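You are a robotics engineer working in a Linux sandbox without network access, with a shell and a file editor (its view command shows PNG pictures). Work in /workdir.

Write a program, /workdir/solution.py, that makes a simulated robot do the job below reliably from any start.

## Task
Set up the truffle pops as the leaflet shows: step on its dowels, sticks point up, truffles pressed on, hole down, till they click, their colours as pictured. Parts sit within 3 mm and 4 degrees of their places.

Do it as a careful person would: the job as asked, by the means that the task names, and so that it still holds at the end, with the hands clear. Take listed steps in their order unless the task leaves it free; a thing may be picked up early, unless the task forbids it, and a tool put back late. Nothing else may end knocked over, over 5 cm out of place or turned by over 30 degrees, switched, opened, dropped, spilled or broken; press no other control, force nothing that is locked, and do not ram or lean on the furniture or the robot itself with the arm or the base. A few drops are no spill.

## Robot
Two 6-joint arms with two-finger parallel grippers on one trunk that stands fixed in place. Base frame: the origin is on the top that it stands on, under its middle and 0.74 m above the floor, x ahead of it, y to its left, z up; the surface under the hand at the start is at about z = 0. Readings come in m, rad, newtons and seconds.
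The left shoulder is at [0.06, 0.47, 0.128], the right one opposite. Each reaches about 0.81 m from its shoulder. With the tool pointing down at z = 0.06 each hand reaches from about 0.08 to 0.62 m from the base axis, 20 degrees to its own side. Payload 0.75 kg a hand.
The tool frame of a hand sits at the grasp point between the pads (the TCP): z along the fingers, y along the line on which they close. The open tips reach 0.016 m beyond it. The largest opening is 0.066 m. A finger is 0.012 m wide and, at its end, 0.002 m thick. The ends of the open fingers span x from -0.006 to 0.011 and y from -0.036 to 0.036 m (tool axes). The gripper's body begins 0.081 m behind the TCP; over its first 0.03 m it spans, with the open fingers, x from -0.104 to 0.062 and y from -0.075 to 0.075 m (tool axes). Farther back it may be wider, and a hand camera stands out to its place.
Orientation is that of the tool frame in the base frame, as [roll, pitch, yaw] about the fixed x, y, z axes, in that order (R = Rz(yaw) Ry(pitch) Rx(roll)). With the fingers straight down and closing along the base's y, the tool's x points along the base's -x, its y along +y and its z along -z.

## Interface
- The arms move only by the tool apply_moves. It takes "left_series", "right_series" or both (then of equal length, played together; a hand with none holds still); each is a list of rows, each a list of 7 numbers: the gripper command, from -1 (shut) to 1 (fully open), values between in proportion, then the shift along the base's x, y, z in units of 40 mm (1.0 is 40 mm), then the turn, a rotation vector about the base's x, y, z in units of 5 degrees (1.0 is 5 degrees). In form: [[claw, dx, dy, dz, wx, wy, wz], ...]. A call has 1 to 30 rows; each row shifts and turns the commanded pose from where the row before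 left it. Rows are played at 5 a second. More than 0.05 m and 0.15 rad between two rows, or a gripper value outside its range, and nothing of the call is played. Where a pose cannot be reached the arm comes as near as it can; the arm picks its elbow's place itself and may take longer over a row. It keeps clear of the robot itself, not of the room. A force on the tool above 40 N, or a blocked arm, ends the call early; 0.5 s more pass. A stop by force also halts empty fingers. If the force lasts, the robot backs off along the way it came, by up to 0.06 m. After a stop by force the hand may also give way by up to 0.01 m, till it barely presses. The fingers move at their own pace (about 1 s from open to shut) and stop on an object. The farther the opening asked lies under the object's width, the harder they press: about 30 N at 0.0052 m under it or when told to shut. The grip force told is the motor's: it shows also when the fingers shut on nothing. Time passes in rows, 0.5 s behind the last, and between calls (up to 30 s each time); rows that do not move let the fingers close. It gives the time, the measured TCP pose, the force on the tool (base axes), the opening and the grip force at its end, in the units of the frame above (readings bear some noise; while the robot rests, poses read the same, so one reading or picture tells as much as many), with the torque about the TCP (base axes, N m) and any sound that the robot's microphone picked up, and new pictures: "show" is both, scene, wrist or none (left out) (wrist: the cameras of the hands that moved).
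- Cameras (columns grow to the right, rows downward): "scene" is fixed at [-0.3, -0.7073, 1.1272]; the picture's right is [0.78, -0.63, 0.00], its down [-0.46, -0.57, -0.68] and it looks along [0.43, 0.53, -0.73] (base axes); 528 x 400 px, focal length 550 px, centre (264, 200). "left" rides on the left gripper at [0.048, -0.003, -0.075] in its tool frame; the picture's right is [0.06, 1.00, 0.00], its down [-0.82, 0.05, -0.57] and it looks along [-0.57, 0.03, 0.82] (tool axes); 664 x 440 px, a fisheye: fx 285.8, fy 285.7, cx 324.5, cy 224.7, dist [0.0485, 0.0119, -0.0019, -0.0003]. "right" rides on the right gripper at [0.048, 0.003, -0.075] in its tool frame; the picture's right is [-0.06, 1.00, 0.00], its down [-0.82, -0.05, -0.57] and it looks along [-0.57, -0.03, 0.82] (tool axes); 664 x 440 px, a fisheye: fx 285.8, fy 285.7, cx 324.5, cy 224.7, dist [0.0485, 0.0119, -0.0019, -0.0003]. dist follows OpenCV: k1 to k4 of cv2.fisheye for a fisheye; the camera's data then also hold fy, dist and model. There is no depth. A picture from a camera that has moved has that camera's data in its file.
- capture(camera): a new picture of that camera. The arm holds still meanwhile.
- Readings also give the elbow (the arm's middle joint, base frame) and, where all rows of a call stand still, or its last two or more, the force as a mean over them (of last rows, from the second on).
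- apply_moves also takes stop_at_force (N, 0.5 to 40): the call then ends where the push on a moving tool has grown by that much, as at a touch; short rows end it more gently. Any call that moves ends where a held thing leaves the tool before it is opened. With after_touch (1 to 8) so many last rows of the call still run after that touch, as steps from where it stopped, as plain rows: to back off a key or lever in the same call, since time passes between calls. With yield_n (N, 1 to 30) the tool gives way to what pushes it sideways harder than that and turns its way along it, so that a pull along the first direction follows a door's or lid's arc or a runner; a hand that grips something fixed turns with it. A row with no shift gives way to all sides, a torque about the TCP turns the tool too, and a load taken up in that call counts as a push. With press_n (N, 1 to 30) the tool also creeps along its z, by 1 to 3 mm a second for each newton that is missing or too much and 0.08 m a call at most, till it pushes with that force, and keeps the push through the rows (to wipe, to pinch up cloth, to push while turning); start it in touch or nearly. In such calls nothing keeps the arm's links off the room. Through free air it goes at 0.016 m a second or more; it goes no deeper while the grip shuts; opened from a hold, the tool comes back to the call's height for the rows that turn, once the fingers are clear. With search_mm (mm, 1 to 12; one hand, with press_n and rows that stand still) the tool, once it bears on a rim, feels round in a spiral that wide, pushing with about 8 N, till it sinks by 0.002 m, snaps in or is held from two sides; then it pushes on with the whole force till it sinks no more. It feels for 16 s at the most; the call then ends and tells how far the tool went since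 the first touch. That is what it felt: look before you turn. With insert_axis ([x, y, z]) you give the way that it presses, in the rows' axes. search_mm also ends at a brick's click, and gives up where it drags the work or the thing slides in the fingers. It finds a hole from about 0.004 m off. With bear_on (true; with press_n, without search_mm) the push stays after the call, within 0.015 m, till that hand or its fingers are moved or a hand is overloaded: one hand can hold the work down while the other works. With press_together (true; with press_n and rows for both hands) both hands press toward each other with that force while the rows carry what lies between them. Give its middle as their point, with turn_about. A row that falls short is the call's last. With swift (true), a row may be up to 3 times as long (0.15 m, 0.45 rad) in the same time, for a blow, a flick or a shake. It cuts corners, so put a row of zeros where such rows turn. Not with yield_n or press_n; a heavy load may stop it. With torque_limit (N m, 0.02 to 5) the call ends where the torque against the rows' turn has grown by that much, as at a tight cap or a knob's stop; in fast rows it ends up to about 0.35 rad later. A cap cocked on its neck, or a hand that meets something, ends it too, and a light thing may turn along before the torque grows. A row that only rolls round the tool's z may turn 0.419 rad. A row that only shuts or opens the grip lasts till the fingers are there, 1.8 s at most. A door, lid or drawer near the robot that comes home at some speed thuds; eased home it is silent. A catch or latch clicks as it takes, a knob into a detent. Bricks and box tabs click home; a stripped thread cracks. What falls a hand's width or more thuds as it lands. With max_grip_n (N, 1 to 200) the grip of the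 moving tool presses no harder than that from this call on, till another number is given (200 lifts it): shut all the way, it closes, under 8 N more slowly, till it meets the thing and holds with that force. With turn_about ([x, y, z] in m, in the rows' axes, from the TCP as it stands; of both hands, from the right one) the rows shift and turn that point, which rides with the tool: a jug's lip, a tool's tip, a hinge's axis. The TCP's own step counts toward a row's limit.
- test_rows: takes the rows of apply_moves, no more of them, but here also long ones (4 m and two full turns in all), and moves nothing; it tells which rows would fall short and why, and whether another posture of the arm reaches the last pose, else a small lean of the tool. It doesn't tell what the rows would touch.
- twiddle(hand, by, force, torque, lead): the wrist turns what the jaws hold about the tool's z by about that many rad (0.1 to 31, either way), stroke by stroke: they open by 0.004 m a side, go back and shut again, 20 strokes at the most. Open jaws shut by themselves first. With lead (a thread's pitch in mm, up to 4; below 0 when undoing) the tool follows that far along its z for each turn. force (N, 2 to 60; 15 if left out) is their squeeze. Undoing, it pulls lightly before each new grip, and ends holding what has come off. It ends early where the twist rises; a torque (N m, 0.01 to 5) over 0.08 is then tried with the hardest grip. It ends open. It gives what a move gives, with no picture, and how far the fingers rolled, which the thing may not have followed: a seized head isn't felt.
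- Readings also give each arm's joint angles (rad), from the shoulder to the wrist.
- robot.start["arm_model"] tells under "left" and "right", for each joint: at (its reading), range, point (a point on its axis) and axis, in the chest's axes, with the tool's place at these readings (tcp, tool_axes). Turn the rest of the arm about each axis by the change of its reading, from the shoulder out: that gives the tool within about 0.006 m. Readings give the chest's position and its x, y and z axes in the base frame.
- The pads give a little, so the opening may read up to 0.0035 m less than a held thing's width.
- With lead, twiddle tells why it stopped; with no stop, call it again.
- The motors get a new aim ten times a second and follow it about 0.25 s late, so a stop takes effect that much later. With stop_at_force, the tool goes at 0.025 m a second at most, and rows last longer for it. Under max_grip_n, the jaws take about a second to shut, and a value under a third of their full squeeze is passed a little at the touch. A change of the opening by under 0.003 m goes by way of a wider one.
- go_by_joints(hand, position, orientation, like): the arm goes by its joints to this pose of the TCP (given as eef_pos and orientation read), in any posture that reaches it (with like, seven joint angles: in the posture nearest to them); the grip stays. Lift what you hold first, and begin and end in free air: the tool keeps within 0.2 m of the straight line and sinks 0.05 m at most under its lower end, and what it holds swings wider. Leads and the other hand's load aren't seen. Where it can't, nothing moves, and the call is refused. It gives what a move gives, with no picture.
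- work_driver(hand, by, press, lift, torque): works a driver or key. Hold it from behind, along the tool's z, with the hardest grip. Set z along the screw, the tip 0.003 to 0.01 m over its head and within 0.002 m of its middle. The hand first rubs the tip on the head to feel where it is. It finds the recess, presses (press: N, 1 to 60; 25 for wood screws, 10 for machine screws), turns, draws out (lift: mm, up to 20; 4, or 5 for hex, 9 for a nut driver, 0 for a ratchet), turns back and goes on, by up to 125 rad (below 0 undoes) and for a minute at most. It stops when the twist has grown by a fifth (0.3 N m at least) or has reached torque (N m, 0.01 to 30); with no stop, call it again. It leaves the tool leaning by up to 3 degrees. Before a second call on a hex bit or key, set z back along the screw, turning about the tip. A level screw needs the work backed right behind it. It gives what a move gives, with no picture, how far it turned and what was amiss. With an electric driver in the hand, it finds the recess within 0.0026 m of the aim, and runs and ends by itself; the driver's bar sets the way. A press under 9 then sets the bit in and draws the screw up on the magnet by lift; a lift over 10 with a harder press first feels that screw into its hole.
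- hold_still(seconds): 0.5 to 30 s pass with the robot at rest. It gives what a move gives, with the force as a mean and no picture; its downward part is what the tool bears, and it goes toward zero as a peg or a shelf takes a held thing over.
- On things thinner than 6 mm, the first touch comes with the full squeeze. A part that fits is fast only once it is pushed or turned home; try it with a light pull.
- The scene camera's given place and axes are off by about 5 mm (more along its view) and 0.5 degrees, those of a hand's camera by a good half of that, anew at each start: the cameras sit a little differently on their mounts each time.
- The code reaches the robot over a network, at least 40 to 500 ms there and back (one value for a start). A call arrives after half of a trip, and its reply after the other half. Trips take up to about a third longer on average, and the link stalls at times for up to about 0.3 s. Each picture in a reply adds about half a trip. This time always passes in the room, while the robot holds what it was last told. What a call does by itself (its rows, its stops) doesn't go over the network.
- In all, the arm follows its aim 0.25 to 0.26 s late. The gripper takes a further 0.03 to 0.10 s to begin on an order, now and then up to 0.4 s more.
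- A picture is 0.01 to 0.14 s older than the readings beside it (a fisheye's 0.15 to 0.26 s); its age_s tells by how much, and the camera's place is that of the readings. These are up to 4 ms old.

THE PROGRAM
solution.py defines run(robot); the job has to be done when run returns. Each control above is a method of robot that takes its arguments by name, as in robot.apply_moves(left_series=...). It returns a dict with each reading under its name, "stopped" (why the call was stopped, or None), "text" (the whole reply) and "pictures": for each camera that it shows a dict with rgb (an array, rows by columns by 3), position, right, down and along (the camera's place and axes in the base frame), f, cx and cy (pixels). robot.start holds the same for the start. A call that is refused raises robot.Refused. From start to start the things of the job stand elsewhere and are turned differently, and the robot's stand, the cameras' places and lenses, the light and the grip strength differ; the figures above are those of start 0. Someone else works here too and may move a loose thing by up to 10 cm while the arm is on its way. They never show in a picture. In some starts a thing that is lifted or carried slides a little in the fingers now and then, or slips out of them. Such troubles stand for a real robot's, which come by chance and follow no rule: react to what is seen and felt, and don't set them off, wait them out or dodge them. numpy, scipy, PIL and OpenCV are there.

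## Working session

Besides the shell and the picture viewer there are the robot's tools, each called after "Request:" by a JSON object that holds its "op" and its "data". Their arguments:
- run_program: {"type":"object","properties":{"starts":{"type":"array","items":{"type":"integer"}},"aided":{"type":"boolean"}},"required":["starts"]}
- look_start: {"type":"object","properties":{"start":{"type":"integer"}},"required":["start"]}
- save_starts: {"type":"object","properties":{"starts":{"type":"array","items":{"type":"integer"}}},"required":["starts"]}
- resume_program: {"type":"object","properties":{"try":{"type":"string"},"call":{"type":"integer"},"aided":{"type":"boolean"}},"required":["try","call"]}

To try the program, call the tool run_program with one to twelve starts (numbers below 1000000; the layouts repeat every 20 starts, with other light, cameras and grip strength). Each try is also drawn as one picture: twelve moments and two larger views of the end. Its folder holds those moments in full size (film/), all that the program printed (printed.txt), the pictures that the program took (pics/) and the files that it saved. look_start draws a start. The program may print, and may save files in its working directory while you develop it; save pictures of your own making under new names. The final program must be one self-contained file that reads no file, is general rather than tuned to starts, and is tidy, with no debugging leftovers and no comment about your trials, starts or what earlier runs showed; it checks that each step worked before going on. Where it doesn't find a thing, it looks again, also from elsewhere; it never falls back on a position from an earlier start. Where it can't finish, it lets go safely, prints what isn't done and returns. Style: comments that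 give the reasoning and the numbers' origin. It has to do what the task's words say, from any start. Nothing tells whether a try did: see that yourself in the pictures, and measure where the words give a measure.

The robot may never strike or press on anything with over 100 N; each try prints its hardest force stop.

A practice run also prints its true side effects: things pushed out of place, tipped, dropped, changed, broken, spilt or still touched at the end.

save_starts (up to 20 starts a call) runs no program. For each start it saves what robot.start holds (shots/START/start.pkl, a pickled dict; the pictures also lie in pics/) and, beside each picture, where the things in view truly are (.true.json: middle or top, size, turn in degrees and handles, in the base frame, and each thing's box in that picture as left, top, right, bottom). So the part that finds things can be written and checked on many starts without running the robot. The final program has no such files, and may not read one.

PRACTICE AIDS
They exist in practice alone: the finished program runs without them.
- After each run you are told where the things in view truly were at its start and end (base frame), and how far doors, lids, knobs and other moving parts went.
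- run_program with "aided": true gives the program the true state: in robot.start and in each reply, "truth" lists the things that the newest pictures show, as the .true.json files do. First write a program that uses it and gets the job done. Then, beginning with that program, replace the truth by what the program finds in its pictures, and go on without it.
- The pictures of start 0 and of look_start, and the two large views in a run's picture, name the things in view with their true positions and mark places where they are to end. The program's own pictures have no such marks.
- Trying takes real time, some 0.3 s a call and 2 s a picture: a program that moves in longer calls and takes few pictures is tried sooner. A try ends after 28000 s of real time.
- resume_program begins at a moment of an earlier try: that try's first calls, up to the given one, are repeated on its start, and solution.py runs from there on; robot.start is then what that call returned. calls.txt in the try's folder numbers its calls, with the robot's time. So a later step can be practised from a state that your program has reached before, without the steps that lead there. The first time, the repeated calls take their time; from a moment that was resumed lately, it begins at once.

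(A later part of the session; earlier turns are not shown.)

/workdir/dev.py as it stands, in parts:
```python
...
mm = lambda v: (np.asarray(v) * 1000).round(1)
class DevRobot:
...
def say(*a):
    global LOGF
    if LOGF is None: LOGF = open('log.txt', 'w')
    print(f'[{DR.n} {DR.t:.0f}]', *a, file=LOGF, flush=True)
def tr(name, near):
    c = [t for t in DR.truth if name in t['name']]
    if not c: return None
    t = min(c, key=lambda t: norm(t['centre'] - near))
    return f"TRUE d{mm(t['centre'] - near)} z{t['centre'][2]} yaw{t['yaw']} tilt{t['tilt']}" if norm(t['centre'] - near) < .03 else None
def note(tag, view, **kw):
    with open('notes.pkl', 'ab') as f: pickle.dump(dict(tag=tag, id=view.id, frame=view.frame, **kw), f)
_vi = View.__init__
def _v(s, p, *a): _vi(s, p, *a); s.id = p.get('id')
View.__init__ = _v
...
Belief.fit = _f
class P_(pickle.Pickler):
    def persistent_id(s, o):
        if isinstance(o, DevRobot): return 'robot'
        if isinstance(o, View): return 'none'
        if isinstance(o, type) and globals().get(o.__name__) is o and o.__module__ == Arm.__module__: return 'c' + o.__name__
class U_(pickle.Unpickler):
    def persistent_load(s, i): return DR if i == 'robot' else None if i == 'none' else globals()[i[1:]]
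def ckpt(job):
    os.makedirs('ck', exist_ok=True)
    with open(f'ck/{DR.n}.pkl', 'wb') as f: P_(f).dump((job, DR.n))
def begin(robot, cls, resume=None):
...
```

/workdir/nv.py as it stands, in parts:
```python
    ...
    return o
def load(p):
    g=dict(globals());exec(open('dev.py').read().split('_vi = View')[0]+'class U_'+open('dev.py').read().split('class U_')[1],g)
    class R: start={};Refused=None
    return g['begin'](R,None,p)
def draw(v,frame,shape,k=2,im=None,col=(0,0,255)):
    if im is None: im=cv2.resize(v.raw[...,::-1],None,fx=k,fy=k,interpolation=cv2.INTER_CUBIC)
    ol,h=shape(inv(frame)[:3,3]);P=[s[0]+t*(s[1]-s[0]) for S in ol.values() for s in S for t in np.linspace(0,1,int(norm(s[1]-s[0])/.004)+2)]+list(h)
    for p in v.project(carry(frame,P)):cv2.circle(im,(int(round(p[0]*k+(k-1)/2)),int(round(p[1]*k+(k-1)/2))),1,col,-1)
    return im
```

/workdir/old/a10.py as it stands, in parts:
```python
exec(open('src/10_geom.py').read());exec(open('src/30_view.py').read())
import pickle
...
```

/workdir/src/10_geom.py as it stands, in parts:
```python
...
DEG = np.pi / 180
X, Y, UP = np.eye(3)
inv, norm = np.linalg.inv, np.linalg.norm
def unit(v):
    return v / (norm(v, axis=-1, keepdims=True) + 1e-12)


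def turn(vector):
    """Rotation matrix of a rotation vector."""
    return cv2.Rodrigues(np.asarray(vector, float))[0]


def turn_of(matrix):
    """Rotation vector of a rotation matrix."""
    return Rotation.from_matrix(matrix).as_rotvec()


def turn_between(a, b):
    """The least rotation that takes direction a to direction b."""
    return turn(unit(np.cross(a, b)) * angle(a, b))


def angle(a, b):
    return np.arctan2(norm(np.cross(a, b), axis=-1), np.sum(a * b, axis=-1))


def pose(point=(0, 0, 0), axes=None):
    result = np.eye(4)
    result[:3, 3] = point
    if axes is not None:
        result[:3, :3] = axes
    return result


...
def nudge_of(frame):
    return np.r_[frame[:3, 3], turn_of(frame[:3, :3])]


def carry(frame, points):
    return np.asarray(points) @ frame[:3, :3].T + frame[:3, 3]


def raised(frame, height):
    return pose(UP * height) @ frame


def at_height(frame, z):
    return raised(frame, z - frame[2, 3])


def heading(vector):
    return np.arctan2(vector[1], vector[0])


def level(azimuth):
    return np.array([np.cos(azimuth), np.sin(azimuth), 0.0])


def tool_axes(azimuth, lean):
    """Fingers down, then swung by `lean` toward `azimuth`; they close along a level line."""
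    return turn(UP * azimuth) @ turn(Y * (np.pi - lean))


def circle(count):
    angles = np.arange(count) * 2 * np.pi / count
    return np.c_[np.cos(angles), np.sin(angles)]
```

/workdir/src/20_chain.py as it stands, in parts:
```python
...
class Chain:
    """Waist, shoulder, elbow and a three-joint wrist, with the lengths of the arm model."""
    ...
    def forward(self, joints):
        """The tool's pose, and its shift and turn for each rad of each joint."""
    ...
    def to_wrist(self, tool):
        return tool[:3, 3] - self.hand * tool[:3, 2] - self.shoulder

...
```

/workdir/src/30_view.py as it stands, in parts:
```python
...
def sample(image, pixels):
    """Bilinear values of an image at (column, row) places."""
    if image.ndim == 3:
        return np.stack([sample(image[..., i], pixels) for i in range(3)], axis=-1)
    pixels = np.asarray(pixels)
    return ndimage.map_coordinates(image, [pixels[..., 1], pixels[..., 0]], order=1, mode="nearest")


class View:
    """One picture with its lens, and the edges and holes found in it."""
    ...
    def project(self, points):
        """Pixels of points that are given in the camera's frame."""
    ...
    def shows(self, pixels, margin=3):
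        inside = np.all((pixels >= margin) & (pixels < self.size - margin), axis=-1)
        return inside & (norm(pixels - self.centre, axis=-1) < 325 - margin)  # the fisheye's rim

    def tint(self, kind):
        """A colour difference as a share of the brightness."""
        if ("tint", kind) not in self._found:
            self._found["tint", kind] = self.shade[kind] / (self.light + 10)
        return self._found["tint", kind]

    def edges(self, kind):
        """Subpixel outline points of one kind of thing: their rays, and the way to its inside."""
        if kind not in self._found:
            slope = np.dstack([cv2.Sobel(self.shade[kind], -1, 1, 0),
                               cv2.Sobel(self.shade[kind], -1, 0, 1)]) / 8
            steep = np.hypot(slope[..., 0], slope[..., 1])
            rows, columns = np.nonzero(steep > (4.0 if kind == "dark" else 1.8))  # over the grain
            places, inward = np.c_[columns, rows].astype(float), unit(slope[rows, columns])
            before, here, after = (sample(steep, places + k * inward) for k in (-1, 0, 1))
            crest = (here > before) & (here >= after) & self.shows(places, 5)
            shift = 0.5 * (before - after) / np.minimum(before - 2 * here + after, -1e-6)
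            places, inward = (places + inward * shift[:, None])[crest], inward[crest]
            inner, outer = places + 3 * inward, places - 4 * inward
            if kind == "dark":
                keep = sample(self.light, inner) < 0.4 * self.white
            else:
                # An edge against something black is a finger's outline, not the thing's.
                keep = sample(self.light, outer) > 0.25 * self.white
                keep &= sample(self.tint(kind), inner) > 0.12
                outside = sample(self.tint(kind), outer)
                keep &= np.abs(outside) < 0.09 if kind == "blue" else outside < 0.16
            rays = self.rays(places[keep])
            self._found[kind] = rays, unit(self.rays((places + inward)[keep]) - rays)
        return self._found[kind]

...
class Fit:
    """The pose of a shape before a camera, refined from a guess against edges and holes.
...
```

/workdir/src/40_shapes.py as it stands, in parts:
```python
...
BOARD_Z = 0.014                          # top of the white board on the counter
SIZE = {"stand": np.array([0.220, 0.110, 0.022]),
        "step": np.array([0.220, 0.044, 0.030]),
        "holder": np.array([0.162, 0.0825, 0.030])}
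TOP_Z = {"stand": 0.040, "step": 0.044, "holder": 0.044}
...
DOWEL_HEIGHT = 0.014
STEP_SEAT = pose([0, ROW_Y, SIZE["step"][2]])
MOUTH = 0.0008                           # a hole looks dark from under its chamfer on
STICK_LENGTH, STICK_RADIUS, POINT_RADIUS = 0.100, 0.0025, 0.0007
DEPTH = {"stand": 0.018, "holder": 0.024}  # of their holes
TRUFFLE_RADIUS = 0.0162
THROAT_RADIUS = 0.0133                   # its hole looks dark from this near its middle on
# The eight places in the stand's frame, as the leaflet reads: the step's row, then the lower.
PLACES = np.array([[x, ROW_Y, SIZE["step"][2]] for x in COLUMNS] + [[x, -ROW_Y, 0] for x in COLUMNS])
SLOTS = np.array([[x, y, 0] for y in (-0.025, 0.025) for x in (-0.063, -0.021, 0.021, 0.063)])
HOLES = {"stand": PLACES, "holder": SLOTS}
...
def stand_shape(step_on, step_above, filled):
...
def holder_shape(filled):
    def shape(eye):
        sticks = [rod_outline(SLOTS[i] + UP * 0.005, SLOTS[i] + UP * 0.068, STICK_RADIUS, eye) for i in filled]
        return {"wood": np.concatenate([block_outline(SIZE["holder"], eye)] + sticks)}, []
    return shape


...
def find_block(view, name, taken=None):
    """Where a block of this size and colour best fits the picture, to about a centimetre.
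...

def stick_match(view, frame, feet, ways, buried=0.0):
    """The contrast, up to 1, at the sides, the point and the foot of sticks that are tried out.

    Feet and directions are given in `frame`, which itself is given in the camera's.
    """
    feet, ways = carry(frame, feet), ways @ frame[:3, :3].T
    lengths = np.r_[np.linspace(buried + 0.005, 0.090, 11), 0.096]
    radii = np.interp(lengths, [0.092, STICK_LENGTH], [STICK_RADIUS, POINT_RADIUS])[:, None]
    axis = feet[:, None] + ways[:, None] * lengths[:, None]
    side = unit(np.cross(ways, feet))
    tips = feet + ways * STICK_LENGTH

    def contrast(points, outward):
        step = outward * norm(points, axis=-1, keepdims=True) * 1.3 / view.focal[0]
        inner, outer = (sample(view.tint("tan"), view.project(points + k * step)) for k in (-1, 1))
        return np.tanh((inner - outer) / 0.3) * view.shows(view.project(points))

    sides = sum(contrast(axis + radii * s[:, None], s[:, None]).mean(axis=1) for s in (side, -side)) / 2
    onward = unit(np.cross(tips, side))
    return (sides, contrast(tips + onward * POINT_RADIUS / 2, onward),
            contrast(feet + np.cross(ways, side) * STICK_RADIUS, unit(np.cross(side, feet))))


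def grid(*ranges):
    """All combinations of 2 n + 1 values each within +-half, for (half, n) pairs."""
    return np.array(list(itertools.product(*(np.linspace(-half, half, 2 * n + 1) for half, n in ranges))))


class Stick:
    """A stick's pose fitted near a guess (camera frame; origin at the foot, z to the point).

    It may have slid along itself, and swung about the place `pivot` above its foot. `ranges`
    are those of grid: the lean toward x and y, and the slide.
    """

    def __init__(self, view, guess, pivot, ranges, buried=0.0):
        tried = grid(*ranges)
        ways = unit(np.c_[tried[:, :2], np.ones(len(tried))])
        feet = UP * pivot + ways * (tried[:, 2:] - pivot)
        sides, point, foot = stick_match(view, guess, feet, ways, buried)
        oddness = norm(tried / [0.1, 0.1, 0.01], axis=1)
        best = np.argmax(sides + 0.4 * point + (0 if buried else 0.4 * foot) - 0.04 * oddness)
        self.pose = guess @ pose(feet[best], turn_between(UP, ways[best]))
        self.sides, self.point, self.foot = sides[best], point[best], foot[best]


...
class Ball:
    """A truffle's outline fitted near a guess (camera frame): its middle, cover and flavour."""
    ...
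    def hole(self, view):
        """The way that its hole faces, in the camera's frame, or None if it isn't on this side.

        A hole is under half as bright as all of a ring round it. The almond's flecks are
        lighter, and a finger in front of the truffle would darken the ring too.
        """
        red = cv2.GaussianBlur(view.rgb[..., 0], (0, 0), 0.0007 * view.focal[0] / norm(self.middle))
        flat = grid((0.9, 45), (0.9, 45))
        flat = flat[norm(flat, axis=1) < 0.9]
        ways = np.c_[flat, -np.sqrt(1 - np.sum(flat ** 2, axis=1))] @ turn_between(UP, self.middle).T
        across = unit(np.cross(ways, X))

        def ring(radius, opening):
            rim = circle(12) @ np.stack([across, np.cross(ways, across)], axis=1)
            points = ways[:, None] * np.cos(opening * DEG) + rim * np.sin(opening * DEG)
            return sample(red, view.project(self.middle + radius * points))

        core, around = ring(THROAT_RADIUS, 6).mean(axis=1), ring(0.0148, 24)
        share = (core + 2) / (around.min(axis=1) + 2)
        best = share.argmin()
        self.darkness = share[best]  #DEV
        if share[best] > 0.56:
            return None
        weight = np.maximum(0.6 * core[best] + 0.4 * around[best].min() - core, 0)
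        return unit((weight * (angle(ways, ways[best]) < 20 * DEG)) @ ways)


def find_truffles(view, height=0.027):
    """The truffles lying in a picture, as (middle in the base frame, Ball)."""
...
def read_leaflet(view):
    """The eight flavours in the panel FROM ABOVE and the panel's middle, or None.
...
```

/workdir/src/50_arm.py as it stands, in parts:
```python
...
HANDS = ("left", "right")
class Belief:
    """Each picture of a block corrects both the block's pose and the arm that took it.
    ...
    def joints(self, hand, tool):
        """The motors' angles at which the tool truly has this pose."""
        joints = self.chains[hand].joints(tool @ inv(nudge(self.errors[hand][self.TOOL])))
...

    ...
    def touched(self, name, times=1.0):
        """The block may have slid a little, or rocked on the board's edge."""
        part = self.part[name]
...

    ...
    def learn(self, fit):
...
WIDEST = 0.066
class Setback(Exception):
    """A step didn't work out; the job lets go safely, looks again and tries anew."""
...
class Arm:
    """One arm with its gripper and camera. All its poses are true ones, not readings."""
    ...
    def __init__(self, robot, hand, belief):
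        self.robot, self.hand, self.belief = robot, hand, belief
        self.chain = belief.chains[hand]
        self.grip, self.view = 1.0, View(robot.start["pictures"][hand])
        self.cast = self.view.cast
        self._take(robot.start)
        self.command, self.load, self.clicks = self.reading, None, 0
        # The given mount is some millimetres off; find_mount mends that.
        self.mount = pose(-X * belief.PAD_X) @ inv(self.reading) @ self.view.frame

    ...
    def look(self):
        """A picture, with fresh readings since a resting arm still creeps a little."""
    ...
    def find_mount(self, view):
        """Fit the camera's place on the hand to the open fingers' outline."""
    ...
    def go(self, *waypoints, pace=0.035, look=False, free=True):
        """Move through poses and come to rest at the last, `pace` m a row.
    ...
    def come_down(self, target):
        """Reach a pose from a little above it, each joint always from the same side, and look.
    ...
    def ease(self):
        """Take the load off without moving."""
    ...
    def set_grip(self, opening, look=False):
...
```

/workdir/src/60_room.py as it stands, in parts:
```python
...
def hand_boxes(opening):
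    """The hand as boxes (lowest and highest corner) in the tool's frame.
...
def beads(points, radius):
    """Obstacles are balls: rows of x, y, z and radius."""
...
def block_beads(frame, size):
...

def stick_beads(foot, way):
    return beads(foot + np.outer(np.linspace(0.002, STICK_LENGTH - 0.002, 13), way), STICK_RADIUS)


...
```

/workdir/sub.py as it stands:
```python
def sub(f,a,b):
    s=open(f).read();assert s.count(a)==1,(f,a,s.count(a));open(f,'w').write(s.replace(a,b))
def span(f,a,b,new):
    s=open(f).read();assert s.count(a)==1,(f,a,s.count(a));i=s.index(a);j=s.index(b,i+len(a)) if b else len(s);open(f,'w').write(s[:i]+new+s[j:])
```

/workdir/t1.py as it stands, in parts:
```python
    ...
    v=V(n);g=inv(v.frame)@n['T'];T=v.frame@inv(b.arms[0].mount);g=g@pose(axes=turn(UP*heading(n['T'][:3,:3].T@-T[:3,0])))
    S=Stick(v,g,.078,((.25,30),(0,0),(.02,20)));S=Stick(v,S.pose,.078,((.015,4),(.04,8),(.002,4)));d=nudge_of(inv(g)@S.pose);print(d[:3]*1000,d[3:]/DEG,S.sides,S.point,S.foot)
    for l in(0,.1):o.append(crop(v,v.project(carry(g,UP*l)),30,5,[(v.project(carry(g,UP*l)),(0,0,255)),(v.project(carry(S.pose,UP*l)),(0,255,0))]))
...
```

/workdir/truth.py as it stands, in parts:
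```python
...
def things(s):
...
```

View /workdir/v/m.png

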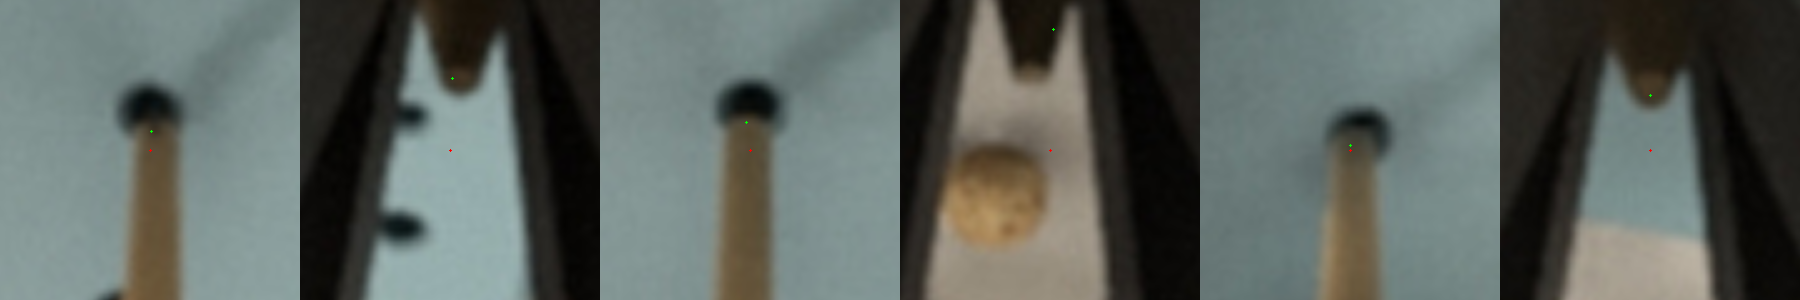

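```bash
cd /workdir && python3 - <<'E'
from sub import *
f='src/40_shapes.py'
sub(f,'0.100, 0.0025, 0.0007','0.100, 0.0025, 0.001')
sub(f,'THROAT_RADIUS = 0.0133','THROAT_RADIUS = 0.0140')
sub(f,'> 0.56:\n            return None','> 0.65:\n            return None')
sub(f,'A hole is under half as bright','A hole is about half as bright')
span(f,'    def contrast(points, outward):','def grid(','''    def contrast(points, outward, image=view.tint("tan")):
        step = outward * norm(points, axis=-1, keepdims=True) * 1.3 / view.focal[0]
        inner, outer = (sample(image, view.project(points + k * step)) for k in (-1, 1))
        return np.tanh((inner - outer) / 0.3) * view.shows(view.project(points))

    sides = sum(contrast(axis + radii * s[:, None], s[:, None]).mean(axis=1) for s in (side, -side)) / 2
    onward = unit(np.cross(tips, side))
    point = contrast(tips + onward * POINT_RADIUS / 2, onward)
    if shaded:
        point += contrast(tips + onward * POINT_RADIUS, onward, -view.light / view.white)
    return sides, point, contrast(feet + np.cross(ways, side) * STICK_RADIUS, unit(np.cross(side, feet)))


''')
sub(f,'def stick_match(view, frame, feet, ways, buried=0.0):','def stick_match(view, frame, feet, ways, buried=0.0, shaded=False):')
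sub(f,"which itself is given in the camera's.\n","which itself is given in the camera's. Between the\n    fingers the point is `shaded`, and shows by its darkness more than by its colour.\n")
sub(f,'ranges, buried=0.0):','ranges, buried=0.0, shaded=False):')
sub(f,'stick_match(view, guess, feet, ways, buried)','stick_match(view, guess, feet, ways, buried, shaded)')
E
sed -i 's/(.02,20)))/(.02,20)),0,True)/; s/(.002,4)))/(.002,4)),0,True)/' t1.py; python3 t1.py | grep -v '^1[0-9][0-9] '
```

```text
0.7083333333333334 almond [2.14 8.76 2.52] 0.3651314 [ 0.97 -0.07  0.01]
1.0 almond [-0.13  8.52 -2.51] 0.5089386 [ 0.76 -1.38 -0.61]
0.6666666666666666 cocoa [2.14 6.25 1.61] 0.38231683 [ 0.39 -0.29 -0.46]
0.9583333333333334 cocoa [ 0.66  4.56 -1.34] 0.50662977 [-2.14  0.01 -0.07]
[ 0.   0.  -5.5] [ 0. -0.  0.] 0.3804325 1.289766 0.40715325
[-0. -0. -6.] [-0.  0.  0.] 0.30424696 0.66512704 0.528937
[ 0.91   0.    -5.495] [-0.    -0.573 -0.   ] 0.36427188 1.1776636 0.30923113
```

```bash
cd /workdir && python3 - <<'E'
from sub import *
sub('src/40_shapes.py','contrast(tips + onward * POINT_RADIUS, onward, -view','contrast(tips + onward * POINT_RADIUS / 2, onward, -view')
sub('src/10_geom.py','def circle(count):','''def axes_along(z):
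    """Axes with this z; their x stands square on Y where it can."""
    x = unit(np.cross(Y if abs(z[1]) < 0.9 else UP, z))
    return np.c_[x, np.cross(z, x), z]


def spun(by):
    return pose(axes=turn(UP * by))


def grid(*ranges):
    """All combinations of 2 n + 1 values each within +-half, for (half, n) pairs."""
    axes = np.meshgrid(*(np.linspace(-half, half, 2 * n + 1) for half, n in ranges), indexing="ij")
    return np.stack(axes, axis=-1).reshape(-1, len(ranges))


def circle(count):''')
span('src/40_shapes.py','def grid(','class Stick','')
sub('src/30_view.py','''    def edges(self, kind):''','''    def grey(self, pixels):
        """Whether these pixels show something pale and colourless, such as the board."""
        colour = np.max([np.abs(sample(self.tint(kind), pixels)) for kind in ("warm", "tan")], axis=0)
        return self.shows(pixels) & (colour < 0.07) & (sample(self.light, pixels) > 0.3 * self.white)

    def roughness(self):
        """How fast the brightness changes, as a share of white for each pixel."""
        return np.hypot(*np.gradient(self.light)) / self.white

    def edges(self, kind):''')
f='src/60_room.py'
span(f,'def stick_beads','','''def stick_beads(foot):
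    return beads(carry(foot, np.outer(np.linspace(0.002, STICK_LENGTH - 0.002, 13), UP)), STICK_RADIUS)


def lowest(tool, boxes):
    """The height of the lowest corner of boxes that ride on the tool."""
    return tool[2, 3] + (boxes * tool[2, :3]).min(axis=1).sum(axis=1).min()


def clearance(tool, boxes, obstacles):
    """The least gap between boxes that ride on the tool and the obstacles, up to 3 cm."""
    local = carry(inv(tool), obstacles[:, :3])
    near = np.all((local > boxes[:, 0].min(axis=0) - 0.045) & (local < boxes[:, 1].max(axis=0) + 0.045), axis=1)
    outside = np.maximum(boxes[:, 0] - local[near, None], local[near, None] - boxes[:, 1])
    gaps = norm(np.maximum(outside, 0), axis=2) + np.minimum(outside.max(axis=2), 0) - obstacles[near, 3:]
    return gaps.min(initial=0.03)


class Load:
    """What a hand holds: a step, stick or truffle, and its pose in the tool's frame.

    A truffle's frame lies in its middle, with the hole along -z.
    """

    # The height in its frame at which it is gripped, and how far out on the fingers that lies.
    GRIP = {"step": (-0.008, 0.0), "stick": (0.078, 0.005), "truffle": (0.0, 0.008)}
    OPENING = {"step": 0.060, "stick": 0.019, "truffle": 0.045}  # 7 mm to spare on each side
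    WIDTH = {"step": (0.038, 0.047), "stick": (0.0015, 0.007), "truffle": (0.026, 0.035)}  # as it reads

    def __init__(self, kind, frame, flavour=None):
        self.kind, self.frame, self.flavour = kind, frame, flavour

    @classmethod
    def hold(cls, kind, lean):
        """The pose in the tool's frame of an upright thing that is taken `lean` degrees aslant."""
        height, depth = cls.GRIP[kind]
        return pose(UP * depth) @ inv(pose(UP * height, tool_axes(0, lean * DEG)))

    def fills(self, opening):
        return self.WIDTH[self.kind][0] < opening < self.WIDTH[self.kind][1]

    def boxes(self):
        points, half = {"step": (grid((0.1, 4), (0.008, 1), (0, 0)) - UP * 0.015, 0.015),
                        "stick": (grid((0, 0), (0, 0), (0.047, 5)) + UP * 0.05, 0.004),
                        "truffle": (np.zeros((1, 3)), 0.014)}[self.kind]
        return carry(self.frame, points)[:, None] + [[-half], [half]]
''')
E
cat > src/70_bench.py <<'E'


# ---------------------------------------------------------------------------
# The bench: what lies where, looking for it, and getting about
# ---------------------------------------------------------------------------

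ALL_ROUND = np.arange(0, 360, 15) * DEG
NO_WAY = (-np.inf, None)
SPOTS = grid((0.14, 7), (0.3, 15), (0, 0)) + [0.31, 0, BOARD_Z]  # where a truffle might be laid down


class Truffle:
    def __init__(self, middle, flavour, hole=-UP):
        self.middle, self.flavour, self.hole = middle, flavour, hole
        self.misses = 0


class Bench:
    def __init__(self, robot):
        self.robot = robot
        chest = robot.start["chest position"]
        self.belief = Belief({hand: Chain(robot.start["arm_model"][hand], chest) for hand in HANDS})
        self.arms = [Arm(robot, hand, self.belief) for hand in HANDS]
        self.blocks = self.belief.blocks
        self.step_on = False
        self.filled = {"holder": set(range(len(SLOTS))), "stand": set()}  # holes that have a stick
        self.topped = set()  # places that have a truffle
        self.truffles = []  # those that lie loose
        self.flavours, self.panel = None, np.array([0.52, 0, 0.06])  # the leaflet, near till it is read
        self.flat = np.zeros(len(SPOTS), bool)

    def other(self, arm):
        return self.arms[arm is self.arms[0]]

    def carrier(self, kind):
        return next((arm for arm in self.arms if arm.load and arm.load.kind == kind), None)

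    def socket(self, name, index):
        """The pose of a stick that stands in this hole."""
        return self.blocks[name] @ pose(HOLES[name][index] - UP * DEPTH[name])

    def pop(self, place):
        """The pose of the truffle at this place: the point reaches 1 mm past its middle."""
        return self.socket("stand", place) @ pose(UP * (STICK_LENGTH - 0.001))

    def shape(self, name):
        return {"stand": stand_shape(self.step_on, self.carrier("step"), self.filled["stand"]),
                "step": step_shape, "holder": holder_shape(self.filled["holder"])}[name]

    # -- getting about ------------------------------------------------------

    def obstacles(self, but=()):
        """All that a hand must miss, leaving out what it is about to touch."""
        found = {name: block_beads(frame, SIZE[name]) for name, frame in self.blocks.items()}
        if self.step_on:
            found["step"] = block_beads(self.blocks["stand"] @ STEP_SEAT, SIZE["step"])
        for name in self.filled.keys() & self.blocks.keys():
            for index in self.filled[name]:
                found[name, index] = stick_beads(self.socket(name, index))
        for place in self.topped:
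            found["pop", place] = beads(self.pop(place)[:3, 3], TRUFFLE_RADIUS + 0.002)
        for truffle in self.truffles:
            found[truffle] = beads(truffle.middle, TRUFFLE_RADIUS + 0.001)
        sheet = grid((0, 0), (0.22, 11), (0.14, 7)) + [0, 0.16, 0.08]  # the panel is its lower right corner
        found["leaflet"] = beads(self.panel + sheet + np.outer(0.005 + 0.3 * sheet[:, 2], X), 0.01)
        found["trunk"] = beads(np.outer(np.arange(0, 0.32, 0.02), UP), 0.05)
        return np.concatenate([balls for key, balls in found.items() if key not in but])

    @staticmethod
    def lifted(arm, frame, z):
        """The pose raised to at least z, and drawn toward the shoulder if that is out of reach."""
        frame = at_height(frame, max(z, frame[2, 3]))
        wrist = arm.chain.to_wrist(frame)
        room = np.sqrt((arm.chain.upper + arm.chain.fore - 0.008) ** 2 - wrist[2] ** 2)
        return pose(level(heading(wrist)) * min(0, room - norm(wrist[:2]))) @ frame

    def travel(self, arm, target, look=False):
        """Rise, cross and come down, at the least height that clears everything by 2 cm."""
        other, boxes = self.other(arm), hand_boxes(arm.opening)
        if arm.load:
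            boxes = np.concatenate([boxes, arm.load.boxes()])
        low, high = np.split(hand_boxes(other.opening), 2, axis=1)
        other_hand = carry(other.tool, low + (high - low) * (0.5 + grid(*[(0.5, 1)] * 3)))
        obstacles = np.concatenate([self.obstacles(), beads(other_hand, 0.012)])
        start, routes = arm.tool, []
        for z in np.arange(min(start[2, 3], target[2, 3], 0.26), 0.29, 0.02):
            first, last = (arm.chain.joints(self.lifted(arm, frame, z)) for frame in (start, target))
            count = int(np.abs((last - first) / [0.06, 0.06, 0.08, 0.1, 0.1, 0.1]).max()) + 2
            crossing = [arm.chain.forward(joints)[0] for joints in np.linspace(first, last, count)]
            # A truffle, 5 cm high at most, may lie anywhere by now.
            gap = min(min(clearance(frame, boxes, obstacles), lowest(frame, boxes) - 0.04) for frame in crossing)
            routes.append((gap - 0.02 * z, z, crossing))
            if gap > 0.02:
                break
        _, z, crossing = max(routes, key=lambda route: route[0])
        if _ + 0.02 * z < 0.01: say('   tight travel', mm(_ + 0.02 * z))  #DEV
        rise, fall = ([self.lifted(arm, frame, h) for h in np.arange(frame[2, 3], z, 0.03)] for frame in (start, target))
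        arm.go(*rise[1:], *crossing[::3], crossing[-1], *fall[:0:-1], target, look=look)

    def park(self, arm):
        rest = pose([0.30, arm.side * 0.42, 0.23], tool_axes(-arm.side * 12 * DEG, 10 * DEG))
        if norm(rest[:3, 3] - arm.tool[:3, 3]) > 0.03:
            self.travel(arm, rest)

    def best_turn(self, arm, frame, hold, opening, obstacles, turns=ALL_ROUND, watching=None):
        """How to turn a thing about the z of its pose `frame`, if the tool has it at `hold`.

        Gives the merit and the turn. Merit is the hand's gap to the obstacles, up to 12 mm, less
        a little for a stretched, leaning or twisted arm and for a poor view of the block that it
        is `watching`.
        """
        boxes, best = hand_boxes(opening), NO_WAY
        obstacles = obstacles[norm(obstacles[:, :2] - frame[:2, 3], axis=1) < 0.24]
        for by in turns:
            tool = frame @ spun(by) @ inv(hold)
            spare = min(arm.chain.spare(tool), arm.chain.spare(raised(tool, 0.06)))
            if spare <= 0:
                continue
            merit = 0.2 * min(spare, 0.02) - 0.002 * abs(arm.chain.joints(tool)[5]) - 0.006 * angle(tool[:3, 2], -UP)
            if watching:
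                marks = carry(self.blocks[watching], grid((0.5, 3), (0.5, 1), (0, 0)) * SIZE[watching])
                pixels = arm.view.project(carry(inv(tool @ arm.mount), marks))
                merit -= 0.015 * max(0, 0.45 - np.mean(arm.view.shows(pixels) & (pixels[:, 1] < 190)))
            if merit + 0.012 > best[0]:
                gap = min(clearance(raised(tool, h), boxes, obstacles) for h in (0, 0.015, 0.035, 0.06))
                gap = min(gap, lowest(tool, boxes[boxes[:, 1, 2] < -0.025]) - BOARD_Z - 0.008)  # over the tray's rim
                if gap > 0.001 and merit + min(gap, 0.012) > best[0]:
                    best = merit + min(gap, 0.012), spun(by)
        return best

    # -- looking --------------------------------------------------------------

    def viewpoint(self, arm, point, height, lean=0, swing=0):
        """A pose whose camera, `height` above `point`, sees it just above the fingertips."""
        azimuth = heading(point - arm.chain.shoulder) + arm.side * swing * DEG
        for more in np.arange(0, 60, 4):
            axes = tool_axes(azimuth, (lean + more) * DEG)
            sight = axes @ [-np.sin(12 * DEG), 0, np.cos(12 * DEG)]
            tool = pose(point + sight * height / sight[2] - axes @ arm.mount[:3, 3], axes)
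            if arm.chain.spare(tool) > 0.005:
                return tool
        raise Setback(f"the {arm.hand} hand can't look at {point.round(2)}")

    def peer(self, arm, point, height, lean=0, swing=0):
        """Look at a point from above, from higher up if something stands in the hand's way."""
        self.park(self.other(arm))
        for height in np.arange(height, height + 0.16, 0.03):
            tool = self.viewpoint(arm, point, height, lean, swing)
            if clearance(tool, hand_boxes(arm.opening), self.obstacles()) > 0.02:
                break
        self.travel(arm, tool, look=True)

    def free_arm(self, point):
        """The empty hand that is nearest to a point, opened so that its fingers hide little."""
        arm = min(self.arms, key=lambda arm: (arm.load is not None, norm(point - arm.chain.shoulder)))
        arm.set_grip(WIDEST)
        return arm

    def sight(self, arm, name, least=0):
        """Learn from the arm's newest picture where a block is. False if it isn't there."""
        fit = self.belief.fit(arm, arm.view, name, self.shape(name))
        top = grid((1, 10), (1, 3), (0, 0)) * (SIZE[name] / 2 - 0.003)
        bare = arm.view.grey(arm.view.project(carry(fit.pose, top))).sum()
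        good = fit.edge_count >= least and fit.surprise < 7 and bare < 7
        if not good or bare > 3: say('   sight', name, good, 'bare', bare, 'edges', fit.edge_count, 'surprise', round(fit.surprise, 1)); note('sight', arm.view, name=name, T=fit.pose)  #DEV
        if good:
            self.belief.learn(fit)
            arm.view.frame = arm.camera
        return good

    def rough(self, view, name):
        """Begin anew with a block where a picture shows it, facing as it did before."""
        frame = find_block(view, name, self.blocks.get("stand") if name == "step" else None)
        if frame is not None:
            backward = frame[:3, 0] @ self.blocks.get(name, frame)[:3, 0] < 0
            self.belief.place(name, frame @ spun(np.pi * backward))
        return frame is not None

    def recognise(self, arm, name):
        """Find a block afresh in the arm's newest picture. The holes tell the stand's front."""
        if not self.rough(arm.view, name):
            return False
        if name != "holder" and not self.step_on:
            ways, holes = [self.blocks[name], self.blocks[name] @ spun(np.pi)], []
            for frame in ways:
                self.blocks[name] = frame
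                holes.append(self.belief.fit(arm, arm.view, name, self.shape(name)).hole_count)
            self.blocks[name] = ways[int(np.argmax(holes))]
            if max(holes) < 2:
                return False
        return self.sight(arm, name, least=250)

    def sweep(self):
        """Look down on the whole bench, strip by strip; yields the arm after each picture."""
        for arm in self.arms[::-1]:
            if arm.load is None:
                self.park(self.other(arm))
                arm.set_grip(WIDEST)
                for x, y in ((0.16, 0.1), (0.29, 0.1), (0.42, 0.14), (0.44, 0.38), (0.33, 0.38), (0.21, 0.32)):
                    azimuth = -arm.side * (0 if x > 0.25 or y < 0.2 else 20) * DEG
                    self.travel(arm, pose([x, arm.side * y, 0.23], tool_axes(azimuth, 2 * DEG)), look=True)
                    yield arm

    def locate(self, name):
        """Find a block: where it was last, where the scene camera shows it, then everywhere."""
        def seen_closely():
            middle = self.blocks[name][:3, 3]
            arm = self.free_arm(middle)
            self.peer(arm, middle, 0.26, swing=30)
            return self.recognise(arm, name)

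        if name in self.blocks and seen_closely():
            return
        if self.rough(self.scene(), name) and seen_closely():
            return
        if not any(self.rough(arm.view, name) and seen_closely() for arm in self.sweep()):
            raise Setback(f"the {name} isn't to be seen")

    def scene(self):
        for arm in self.arms:
            self.park(arm)
        return View(self.robot.capture(camera="scene")["pictures"]["scene"])

    def note_truffles(self, view):
        """Bring the list of loose truffles up to date with a picture."""
        def steep(point):
            return angle(point - view.frame[:3, 3], -UP) < 50 * DEG

        patch = grid((0.008, 1), (0.008, 1), (0, 0))
        self.truffles = [truffle for truffle in self.truffles
                         if not (steep(truffle.middle) and view.grey(view.pixels(truffle.middle + patch)).all())]
        for middle, ball in find_truffles(view):
            on_block = any(np.all(np.abs(carry(inv(frame), middle)[:2]) < SIZE[name][:2] / 2 + 0.005)
                           for name, frame in self.blocks.items())
            if steep(middle) and middle[0] < self.panel[0] + 0.02 and not on_block:
                known = [t for t in self.truffles if t.flavour == ball.flavour and norm((t.middle - middle)[:2]) < 0.028]
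                if known:
                    known[0].middle = middle
                else:
                    self.truffles.append(Truffle(middle, ball.flavour))

    def note_all(self, view):
        """Take from an overhead picture the truffles, the flat free spots and the leaflet."""
        self.note_truffles(view)
        pixels = view.pixels(SPOTS[:, None] + grid((0.03, 3), (0.03, 3), (0, 0)))
        smooth = sample(ndimage.maximum_filter(view.roughness(), 11), pixels) < 0.025
        self.flat |= np.all(view.grey(pixels) & smooth, axis=1)
        self.flavours, self.panel = read_leaflet(view) or (self.flavours, self.panel)

    def survey(self):
        """Find the blocks, learn both arms' errors on the stand, and read the leaflet."""
        for arm in self.arms:
            mounted = arm.find_mount(View(self.robot.start["pictures"][arm.hand]))
            self.park(arm)
            if not arm.find_mount(arm.look()) and not mounted:
                raise Setback(f"the {arm.hand} camera doesn't show its fingers")
        scene = self.scene()
        for name in SIZE:
            self.rough(scene, name)
        for name in ("holder", "stand", "step"):
            self.locate(name)
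        for arm in self.arms:
            for height, lean, swing in ((0.2, 0, 70), (0.15, 25, 30), (0.17, 10, -35)):
                self.peer(arm, self.blocks["stand"][:3, 3], height, lean, swing)
                self.sight(arm, "stand", least=150) or self.recognise(arm, "stand")
                self.note_truffles(arm.view)
        for arm in self.sweep():
            self.note_all(arm.view)
            if self.flavours and len(self.truffles) >= len(PLACES):
                break
        if not self.flavours:
            raise Setback("the leaflet couldn't be read")
E
cat > src/80_handling.py <<'E'


# ---------------------------------------------------------------------------
# Taking things up and fitting them, by eye
# ---------------------------------------------------------------------------


class Handling(Bench):
    def watch(self, arm, name):
        """Follow a block in the arm's newest picture; it may have been nudged meanwhile."""
        if not self.sight(arm, name):
            self.belief.touched(name, 3)
            if not self.sight(arm, name):
                raise Setback(f"the {name} isn't where it was")

    def check_load(self, arm, buried=0.0):
        """Measure in the newest picture how the load sits in the fingers: it may have slid."""
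        load = arm.load
        if not load.fills(arm.opening):
            raise Setback(f"the {arm.hand} hand has no proper hold of the {load.kind}")
        frame = inv(arm.mount) @ load.frame
        if load.kind == "step":
            frame = Fit(arm.view, step_shape, frame, np.diag(np.square([0.004, 0.0005, 0.004, 0.01, 0.05, 0.01])), 25).pose
        elif load.kind == "stick":
            swing = (0, 0) if buried else (0.25, 30)
            for ranges in ((swing, (0, 0), (0.02, 20)), ((0.012, 3), (0.012, 3), (0.0015, 3))):
                frame = Stick(arm.view, frame, Load.GRIP["stick"][0], ranges, buried, shaded=True).pose
        else:
            ball = max((Ball(arm.view, frame[:3, 3], reach) for reach in (12, 45)), key=lambda ball: ball.cover)
            if ball.cover < 0.4:
                raise Setback("the truffle isn't to be seen in the fingers")
            frame[:3, 3] = ball.middle
        d = nudge_of(inv(load.frame) @ arm.mount @ frame)  #DEV
        if norm(d[:3]) > .0012 or norm(d[3:]) > .02: say('   load moved', mm(d[:3]), (d[3:] / DEG).round(1)); note('load', arm.view, kind=load.kind, T=frame, T0=inv(arm.mount) @ load.frame)  #DEV
        load.frame = arm.mount @ frame

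    def pick(self, arm, kind, frame, way, follow):
        """Grip a thing that has the pose `frame`, with the tool at `frame @ way`.

        `follow()` gives the thing's pose anew from the newest picture.
        """
        self.park(self.other(arm))
        arm.set_grip(Load.OPENING[kind])
        self.travel(arm, raised(frame @ way, 0.06), look=True)
        frame = follow()
        arm.go(raised(frame @ way, 0.04), raised(frame @ way, 0.01), pace=0.012, look=True)
        frame = follow()
        for _ in range(3):
            arm.go(frame @ way, pace=0.006, look=True, free=False)
            frame = follow()
            miss = inv(arm.tool) @ frame @ way
            if np.all(np.abs(miss[:3, 3]) < [0.002, 0.0015, 0.0025]):
                break
        arm.set_grip(0, look=True)
        say('   grip', kind, 'tries', _ + 1, 'miss', mm(miss[:3, 3]), 'opening', arm.opening)  #DEV
        if not Load(kind, frame).fills(arm.opening):
            raise Setback(f"the {arm.hand} hand missed the {kind}")
        arm.load = Load(kind, inv(way))
        frame = follow()
        arm.load.frame = inv(arm.tool) @ frame

    def lift(self, arm, slowly):
        """Raise the load, slowly over the way that it is still in its hole."""
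        start = arm.tool
        arm.go(raised(start, slowly), pace=0.005, free=False)
        arm.go(self.lifted(arm, start, start[2, 3] + 0.06), pace=0.015, look=True)
        self.check_load(arm)

    def hover(self, arm, seat, height):
        """Bring the load over the pose `seat()` on the stand, and see that all is as it was."""
        self.park(self.other(arm))
        target = raised(seat(), height) @ inv(arm.load.frame)
        self.travel(arm, self.lifted(arm, target, 0), look=True)
        self.belief.touched("stand", 0.5)
        self.watch(arm, "stand")
        self.check_load(arm)

    def height_over(self, arm, seat, buried):
        """After a move in touch with the stand: how far the load still is above its seat."""
        self.belief.touched("stand")
        self.watch(arm, "stand")
        self.check_load(arm, buried)
        d = nudge_of(inv(seat()) @ arm.tool @ arm.load.frame); say('   over', mm(d[:3]), (d[3:] / DEG).round(1), arm.force, tl(arm))  #DEV
        return (inv(seat()) @ arm.tool @ arm.load.frame)[2, 3]

    def thread(self, arm, seat, entry):
        """Lower the load till hole and peg have engaged; they meet `entry` above `seat()`.

        One camera judges least well how far ahead a thing is, so further goes vary that.
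        """
        for ahead in (0, 0.002, -0.002, 0.004, -0.004):
            shift = pose(level(heading(-arm.tool[:3, 0])) * ahead + UP * 0.006)
            for tolerance in (0.0005, 0.0006, 0.0008, 0.001, 0.0012, 0.0015):
                arm.come_down(shift @ seat() @ pose(UP * entry) @ inv(arm.load.frame))
                self.watch(arm, "stand")
                self.check_load(arm)
                miss = (arm.tool @ arm.load.frame)[:3, 3] - carry(shift @ seat(), UP * entry)
                say('     settle', mm(miss))  #DEV
                if norm(miss[:2]) < tolerance:
                    break
            note('thread', arm.view, kind=arm.load.kind, T=arm.tool @ arm.load.frame, seat=seat())  #DEV
            arm.go(raised(arm.tool, -0.015 - miss[2]), pace=0.003, look=True, free=False)
            if self.height_over(arm, seat, entry) < entry - 0.0045:
                return
            say('   MISSED', arm.load.kind, ahead)  #DEV
            arm.go(raised(arm.tool, 0.01), pace=0.004, free=False)
            self.belief.touched("stand")
        raise Setback(f"the {arm.load.kind} doesn't engage")

    def push_home(self, arm, seat, buried):
        """Lower an engaged load to its seat. Each mm aimed beyond it presses with about 1 N."""
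        for beyond in (0.003, 0.006, 0.009):
            arm.go(raised(seat(), -beyond) @ inv(arm.load.frame), pace=0.003, look=True, free=False)
            if self.height_over(arm, seat, buried) < 0.002:
                return
        raise Setback(f"the {arm.load.kind} doesn't go right down")

    def let_go(self, arm):
        """Open without jerking the load, rise clear of it and take a picture."""
        kind, arm.load = arm.load.kind, None
        arm.ease()
        arm.set_grip(Load.OPENING[kind])
        start = arm.tool
        arm.go(raised(start, 0.035), self.lifted(arm, start, start[2, 3] + 0.06), pace=0.012, look=True)
E
cat > src/90_job.py <<'E'


# ---------------------------------------------------------------------------
# The job, in the leaflet's order
# ---------------------------------------------------------------------------


def best_of(plans, failure):
    """The plan with the highest merit, without that first item."""
    best = max(plans, key=lambda plan: plan[0], default=NO_WAY)
    if best[0] == -np.inf:
        raise Setback(failure)
    say('   merit', mm(best[0]))  #DEV
    return best[1:]


class Job(Handling):
    def __init__(self, robot):
        super().__init__(robot)
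        self.surveyed = self.upset = self.checked = False

    @staticmethod
    def due(done):
        """The places that come next: the step's row is finished before the lower one."""
        missing = [place for place in range(len(PLACES)) if place not in done]
        return [place for place in missing if place // 4 == missing[0] // 4]

    # -- the step -------------------------------------------------------------

    def turn_for_step(self, arm, hold):
        return self.best_turn(arm, self.blocks["stand"] @ STEP_SEAT, hold, Load.OPENING["step"],
                              self.obstacles(but=["step"]), (0, np.pi))

    def plan_step(self):
        plans, obstacles = [], self.obstacles(but=["step"])
        for arm, lean in itertools.product(self.arms, (10, 0, 20, 30, 40, -15)):
            hold = Load.hold("step", lean)
            merit, spin = self.best_turn(arm, self.blocks["step"], hold, Load.OPENING["step"], obstacles, (0, np.pi))
            plans.append((merit + self.turn_for_step(arm, hold)[0], arm, spin, hold))
        return best_of(plans, "no hand can bring the step to the stand")

    def fit_step(self):
        arm = self.carrier("step")
        if arm is None:
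            arm, spin, hold = self.plan_step()

            def follow():
                self.watch(arm, "step")
                self.belief.touched("step", 0.5)
                return self.blocks["step"]

            self.pick(arm, "step", self.blocks["step"], spin @ inv(hold), follow)
            del self.blocks["step"]
            self.lift(arm, 0.01)
        spin, = best_of([self.turn_for_step(arm, arm.load.frame)], "the dowels are out of reach")

        def seat():
            return self.blocks["stand"] @ STEP_SEAT @ spin

        self.hover(arm, seat, 0.07)
        self.thread(arm, seat, DOWEL_HEIGHT)
        self.push_home(arm, seat, DOWEL_HEIGHT)
        self.let_go(arm)
        self.step_on = True
        self.belief.touched("stand", 2)
        self.watch(arm, "stand")

    # -- the sticks -----------------------------------------------------------

    def turn_for_stick(self, arm, hole, hold):
        return self.best_turn(arm, self.socket(*hole), hold, Load.OPENING["stick"],
                              self.obstacles(but=[hole]), watching=hole[0])

    def plan_stick(self):
        """Which hand takes which stick, and for which place; those far from the holder first.

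        Where no hand reaches both the holder and a place, a stick is moved on to it from
        another hole of its row. A steep lean, which sees less well, comes last.
        """
        holder = self.blocks["holder"][:3, 3]
        feeder = min(self.arms, key=lambda arm: norm(holder - arm.chain.shoulder))
        places = sorted(self.due(self.filled["stand"]), key=lambda p: -norm(self.pop(p)[:3, 3] - feeder.chain.shoulder))
        slots = [("holder", slot) for slot in sorted(self.filled["holder"])]
        in_row = [("stand", place) for place in self.filled["stand"] if place // 4 == places[0] // 4]
        for leans, place, sources in itertools.product(((5, 15, 25, 35), (43, 50)), places, (slots, in_row)):
            plans = []
            for arm, lean in itertools.product(self.arms, leans):
                hold = Load.hold("stick", lean)
                planting = self.turn_for_stick(arm, ("stand", place), hold)[0]
                for source in sources[:2] + sources[2:][-2:] if planting > -np.inf else ():
                    merit, spin = self.turn_for_stick(arm, source, hold)
                    if spin is not None:
                        plans.append((merit + planting, arm, source, spin @ inv(hold), place))
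            if plans:
                return best_of(plans, "")
        raise Setback("no stick can be brought to the stand")

    def take_stick(self):
        arm, (name, index), way, place = self.plan_stick()
        say('STICK', arm.hand, name, index, '->', place, 'lean', round(angle(way[:3, 2], -UP) / DEG))  #DEV

        def follow():
            self.watch(arm, name)
            return self.socket(name, index)

        self.pick(arm, "stick", self.socket(name, index), way, follow)
        self.filled[name].discard(index)
        # The fingers have drawn it into the plane between them.
        foot, along = arm.load.frame[:3, 3] * [1, 0, 1], arm.load.frame[:3, 2] * [1, 0, 1]
        arm.load.frame = pose(foot, axes_along(unit(along)))
        self.lift(arm, DEPTH[name] + 0.004)
        self.belief.touched(name)
        return arm, [place]

    def plant_stick(self):
        arm, places = self.carrier("stick"), self.due(self.filled["stand"])
        if arm is None:
            arm, places = self.take_stick()
        spin, place = best_of([(*self.turn_for_stick(arm, ("stand", place), arm.load.frame), place) for place in places],
                              "the stick can't be brought to a hole")

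        def seat():
            return self.socket("stand", place) @ spin

        self.hover(arm, seat, DEPTH["stand"] + 0.05)
        arm.go(raised(seat(), DEPTH["stand"] + 0.015) @ inv(arm.load.frame), pace=0.012)
        self.thread(arm, seat, DEPTH["stand"])
        self.push_home(arm, seat, DEPTH["stand"])
        self.filled["stand"].add(place)
        self.let_go(arm)
        self.belief.touched("stand")
        self.watch(arm, "stand")
        self.point_of(arm, place)

    def point_of(self, arm, place):
        """How far the point of a stick, which leans in its loose hole, is off its place."""
        socket = inv(arm.view.frame) @ self.socket("stand", place)
        stick = Stick(arm.view, socket, DEPTH["stand"] / 2, ((0.07, 20), (0.07, 20), (0, 0)), DEPTH["stand"])
        offset = carry(inv(socket) @ stick.pose, UP * STICK_LENGTH) - UP * STICK_LENGTH
        say('   point', place, mm(offset), round(stick.sides, 2), round(stick.point, 2), tr('stick', carry(arm.view.frame @ stick.pose, UP * .05))); note('point', arm.view, T=stick.pose, T0=socket)  #DEV
        if stick.sides < 0.12:
            raise Setback(f"no stick is seen upright at place {place + 1}")
        return offset

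    # -- the truffles ---------------------------------------------------------

    def turn_for_pop(self, arm, place, hold):
        """The hand may lean so far only as its camera still sees the point from the side."""
        hole = -hold[:3, 2]
        if angle(hole, UP) > 34 * DEG or hole[0] < -0.1:
            return NO_WAY
        return self.best_turn(arm, self.pop(place), hold, Load.OPENING["truffle"],
                              self.obstacles(but=[("stand", place)]), watching="stand")

    @staticmethod
    def downward(hole, share=1.0):
        """The tool direction nearest to a held truffle's hole that can face the board."""
        lean = share * np.clip(np.arctan2(hole[0], hole[2]), -36 * DEG, 46 * DEG)
        return unit(np.array([np.sin(lean), share * np.clip(hole[1], -0.2, 0.2), np.cos(lean)]))

    def plan_truffle(self, arms, truffle, place, rims=()):
        """The grip that brings a truffle on its stick at once, or else rights it furthest."""
        obstacles = np.concatenate([self.obstacles(but=[truffle]), beads(rims, 0)])
        groups = [ALL_ROUND]
        if 30 * DEG < angle(truffle.hole, -UP) < 160 * DEG:  # it can only be swung about the closing line
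            groups = [[heading(truffle.hole) + by] for by in ALL_ROUND if abs(np.sin(by)) < 0.8]
        plans = []
        for arm, lean, turns in itertools.product(arms, (-36, -25, -10, 5, 12, 20, 28, 38, 46), groups):
            hold = Load.hold("truffle", lean)
            merit, spin = self.best_turn(arm, pose(truffle.middle), hold, Load.OPENING["truffle"], obstacles, turns)
            if spin is not None:
                way = spin @ inv(hold)
                hole = way[:3, :3].T @ truffle.hole
                onward = self.turn_for_pop(arm, place, pose(hold[:3, 3], axes_along(-hole)))[0]
                plans.append((merit + max(onward, -0.02 - 0.03 * angle(hole, self.downward(hole))), arm, way))
        return best_of(plans, f"no hand can take the {truffle.flavour} truffle")

    @staticmethod
    def rims_near(arm, truffle):
        """Points on the tray's rim or the board's edge beside a truffle, at fingertip height."""
        view = arm.view
        points = truffle.middle + grid((0.04, 16), (0.04, 16), (0, 0)) - UP * 0.007
        rays, middle = (inv(arm.tool)[:3, :3] @ (p - view.frame[:3, 3]).T for p in (points, truffle.middle))
        clear = angle(rays.T, middle) > 1.25 * TRUFFLE_RADIUS / norm(middle)
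        clear &= -rays[0] < 0.4 * rays[2]  # short of the fingertips
        pixels = view.pixels(points)
        return points[clear & view.shows(pixels, 8) & (sample(view.roughness(), pixels) > 0.035)] - UP * 0.005

    def find_truffle(self, place):
        """A loose truffle of the place's flavour, looked for all over the bench if none is known."""
        looks = self.sweep()
        while True:
            fitting = [truffle for truffle in self.truffles if truffle.flavour == self.flavours[place]]
            if fitting:
                return min(fitting, key=lambda truffle: (truffle.misses, -truffle.middle[1]))
            arm = next(looks, None)
            if arm is None:
                raise Setback(f"no {self.flavours[place]} truffle is to be seen")
            self.note_all(arm.view)

    def take_truffle(self, place):
        truffle = self.find_truffle(place)
        truffle.misses += 1
        arm, _ = self.plan_truffle(self.arms, truffle, place)
        arm.set_grip(Load.OPENING["truffle"])
        self.peer(arm, truffle.middle, 0.18)
        self.note_truffles(arm.view)

        def follow():
            ball = Ball(arm.view, carry(inv(arm.view.frame), truffle.middle), 25)
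            if ball.cover < 0.4 or ball.flavour != truffle.flavour:
                raise Setback(f"the {truffle.flavour} truffle isn't where it was")
            truffle.middle, hole = carry(arm.view.frame, ball.middle), ball.hole(arm.view)
            if hole is not None:
                truffle.hole = arm.view.frame[:3, :3] @ hole
            say('     ball', mm(truffle.middle), round(norm(ball.middle), 3), round(ball.cover, 2), 'dark', round(ball.darkness, 2), 'tilt', round(angle(truffle.hole, -UP) / DEG), tr('truffle', truffle.middle))  #DEV
            return pose(truffle.middle)

        follow()
        note('rims', arm.view, middle=truffle.middle, rims=self.rims_near(arm, truffle))  #DEV
        _, way = self.plan_truffle([arm], truffle, place, self.rims_near(arm, truffle))
        say('TRUFFLE', arm.hand, truffle.flavour, '->', place, 'lean', round(np.arctan2(-way[2, 0], -way[2, 2]) / DEG))  #DEV
        self.pick(arm, "truffle", pose(truffle.middle), way, follow)
        self.truffles = [other for other in self.truffles if other is not truffle]
        arm.load.frame[:3, :3] = axes_along(arm.tool[:3, :3].T @ -truffle.hole)
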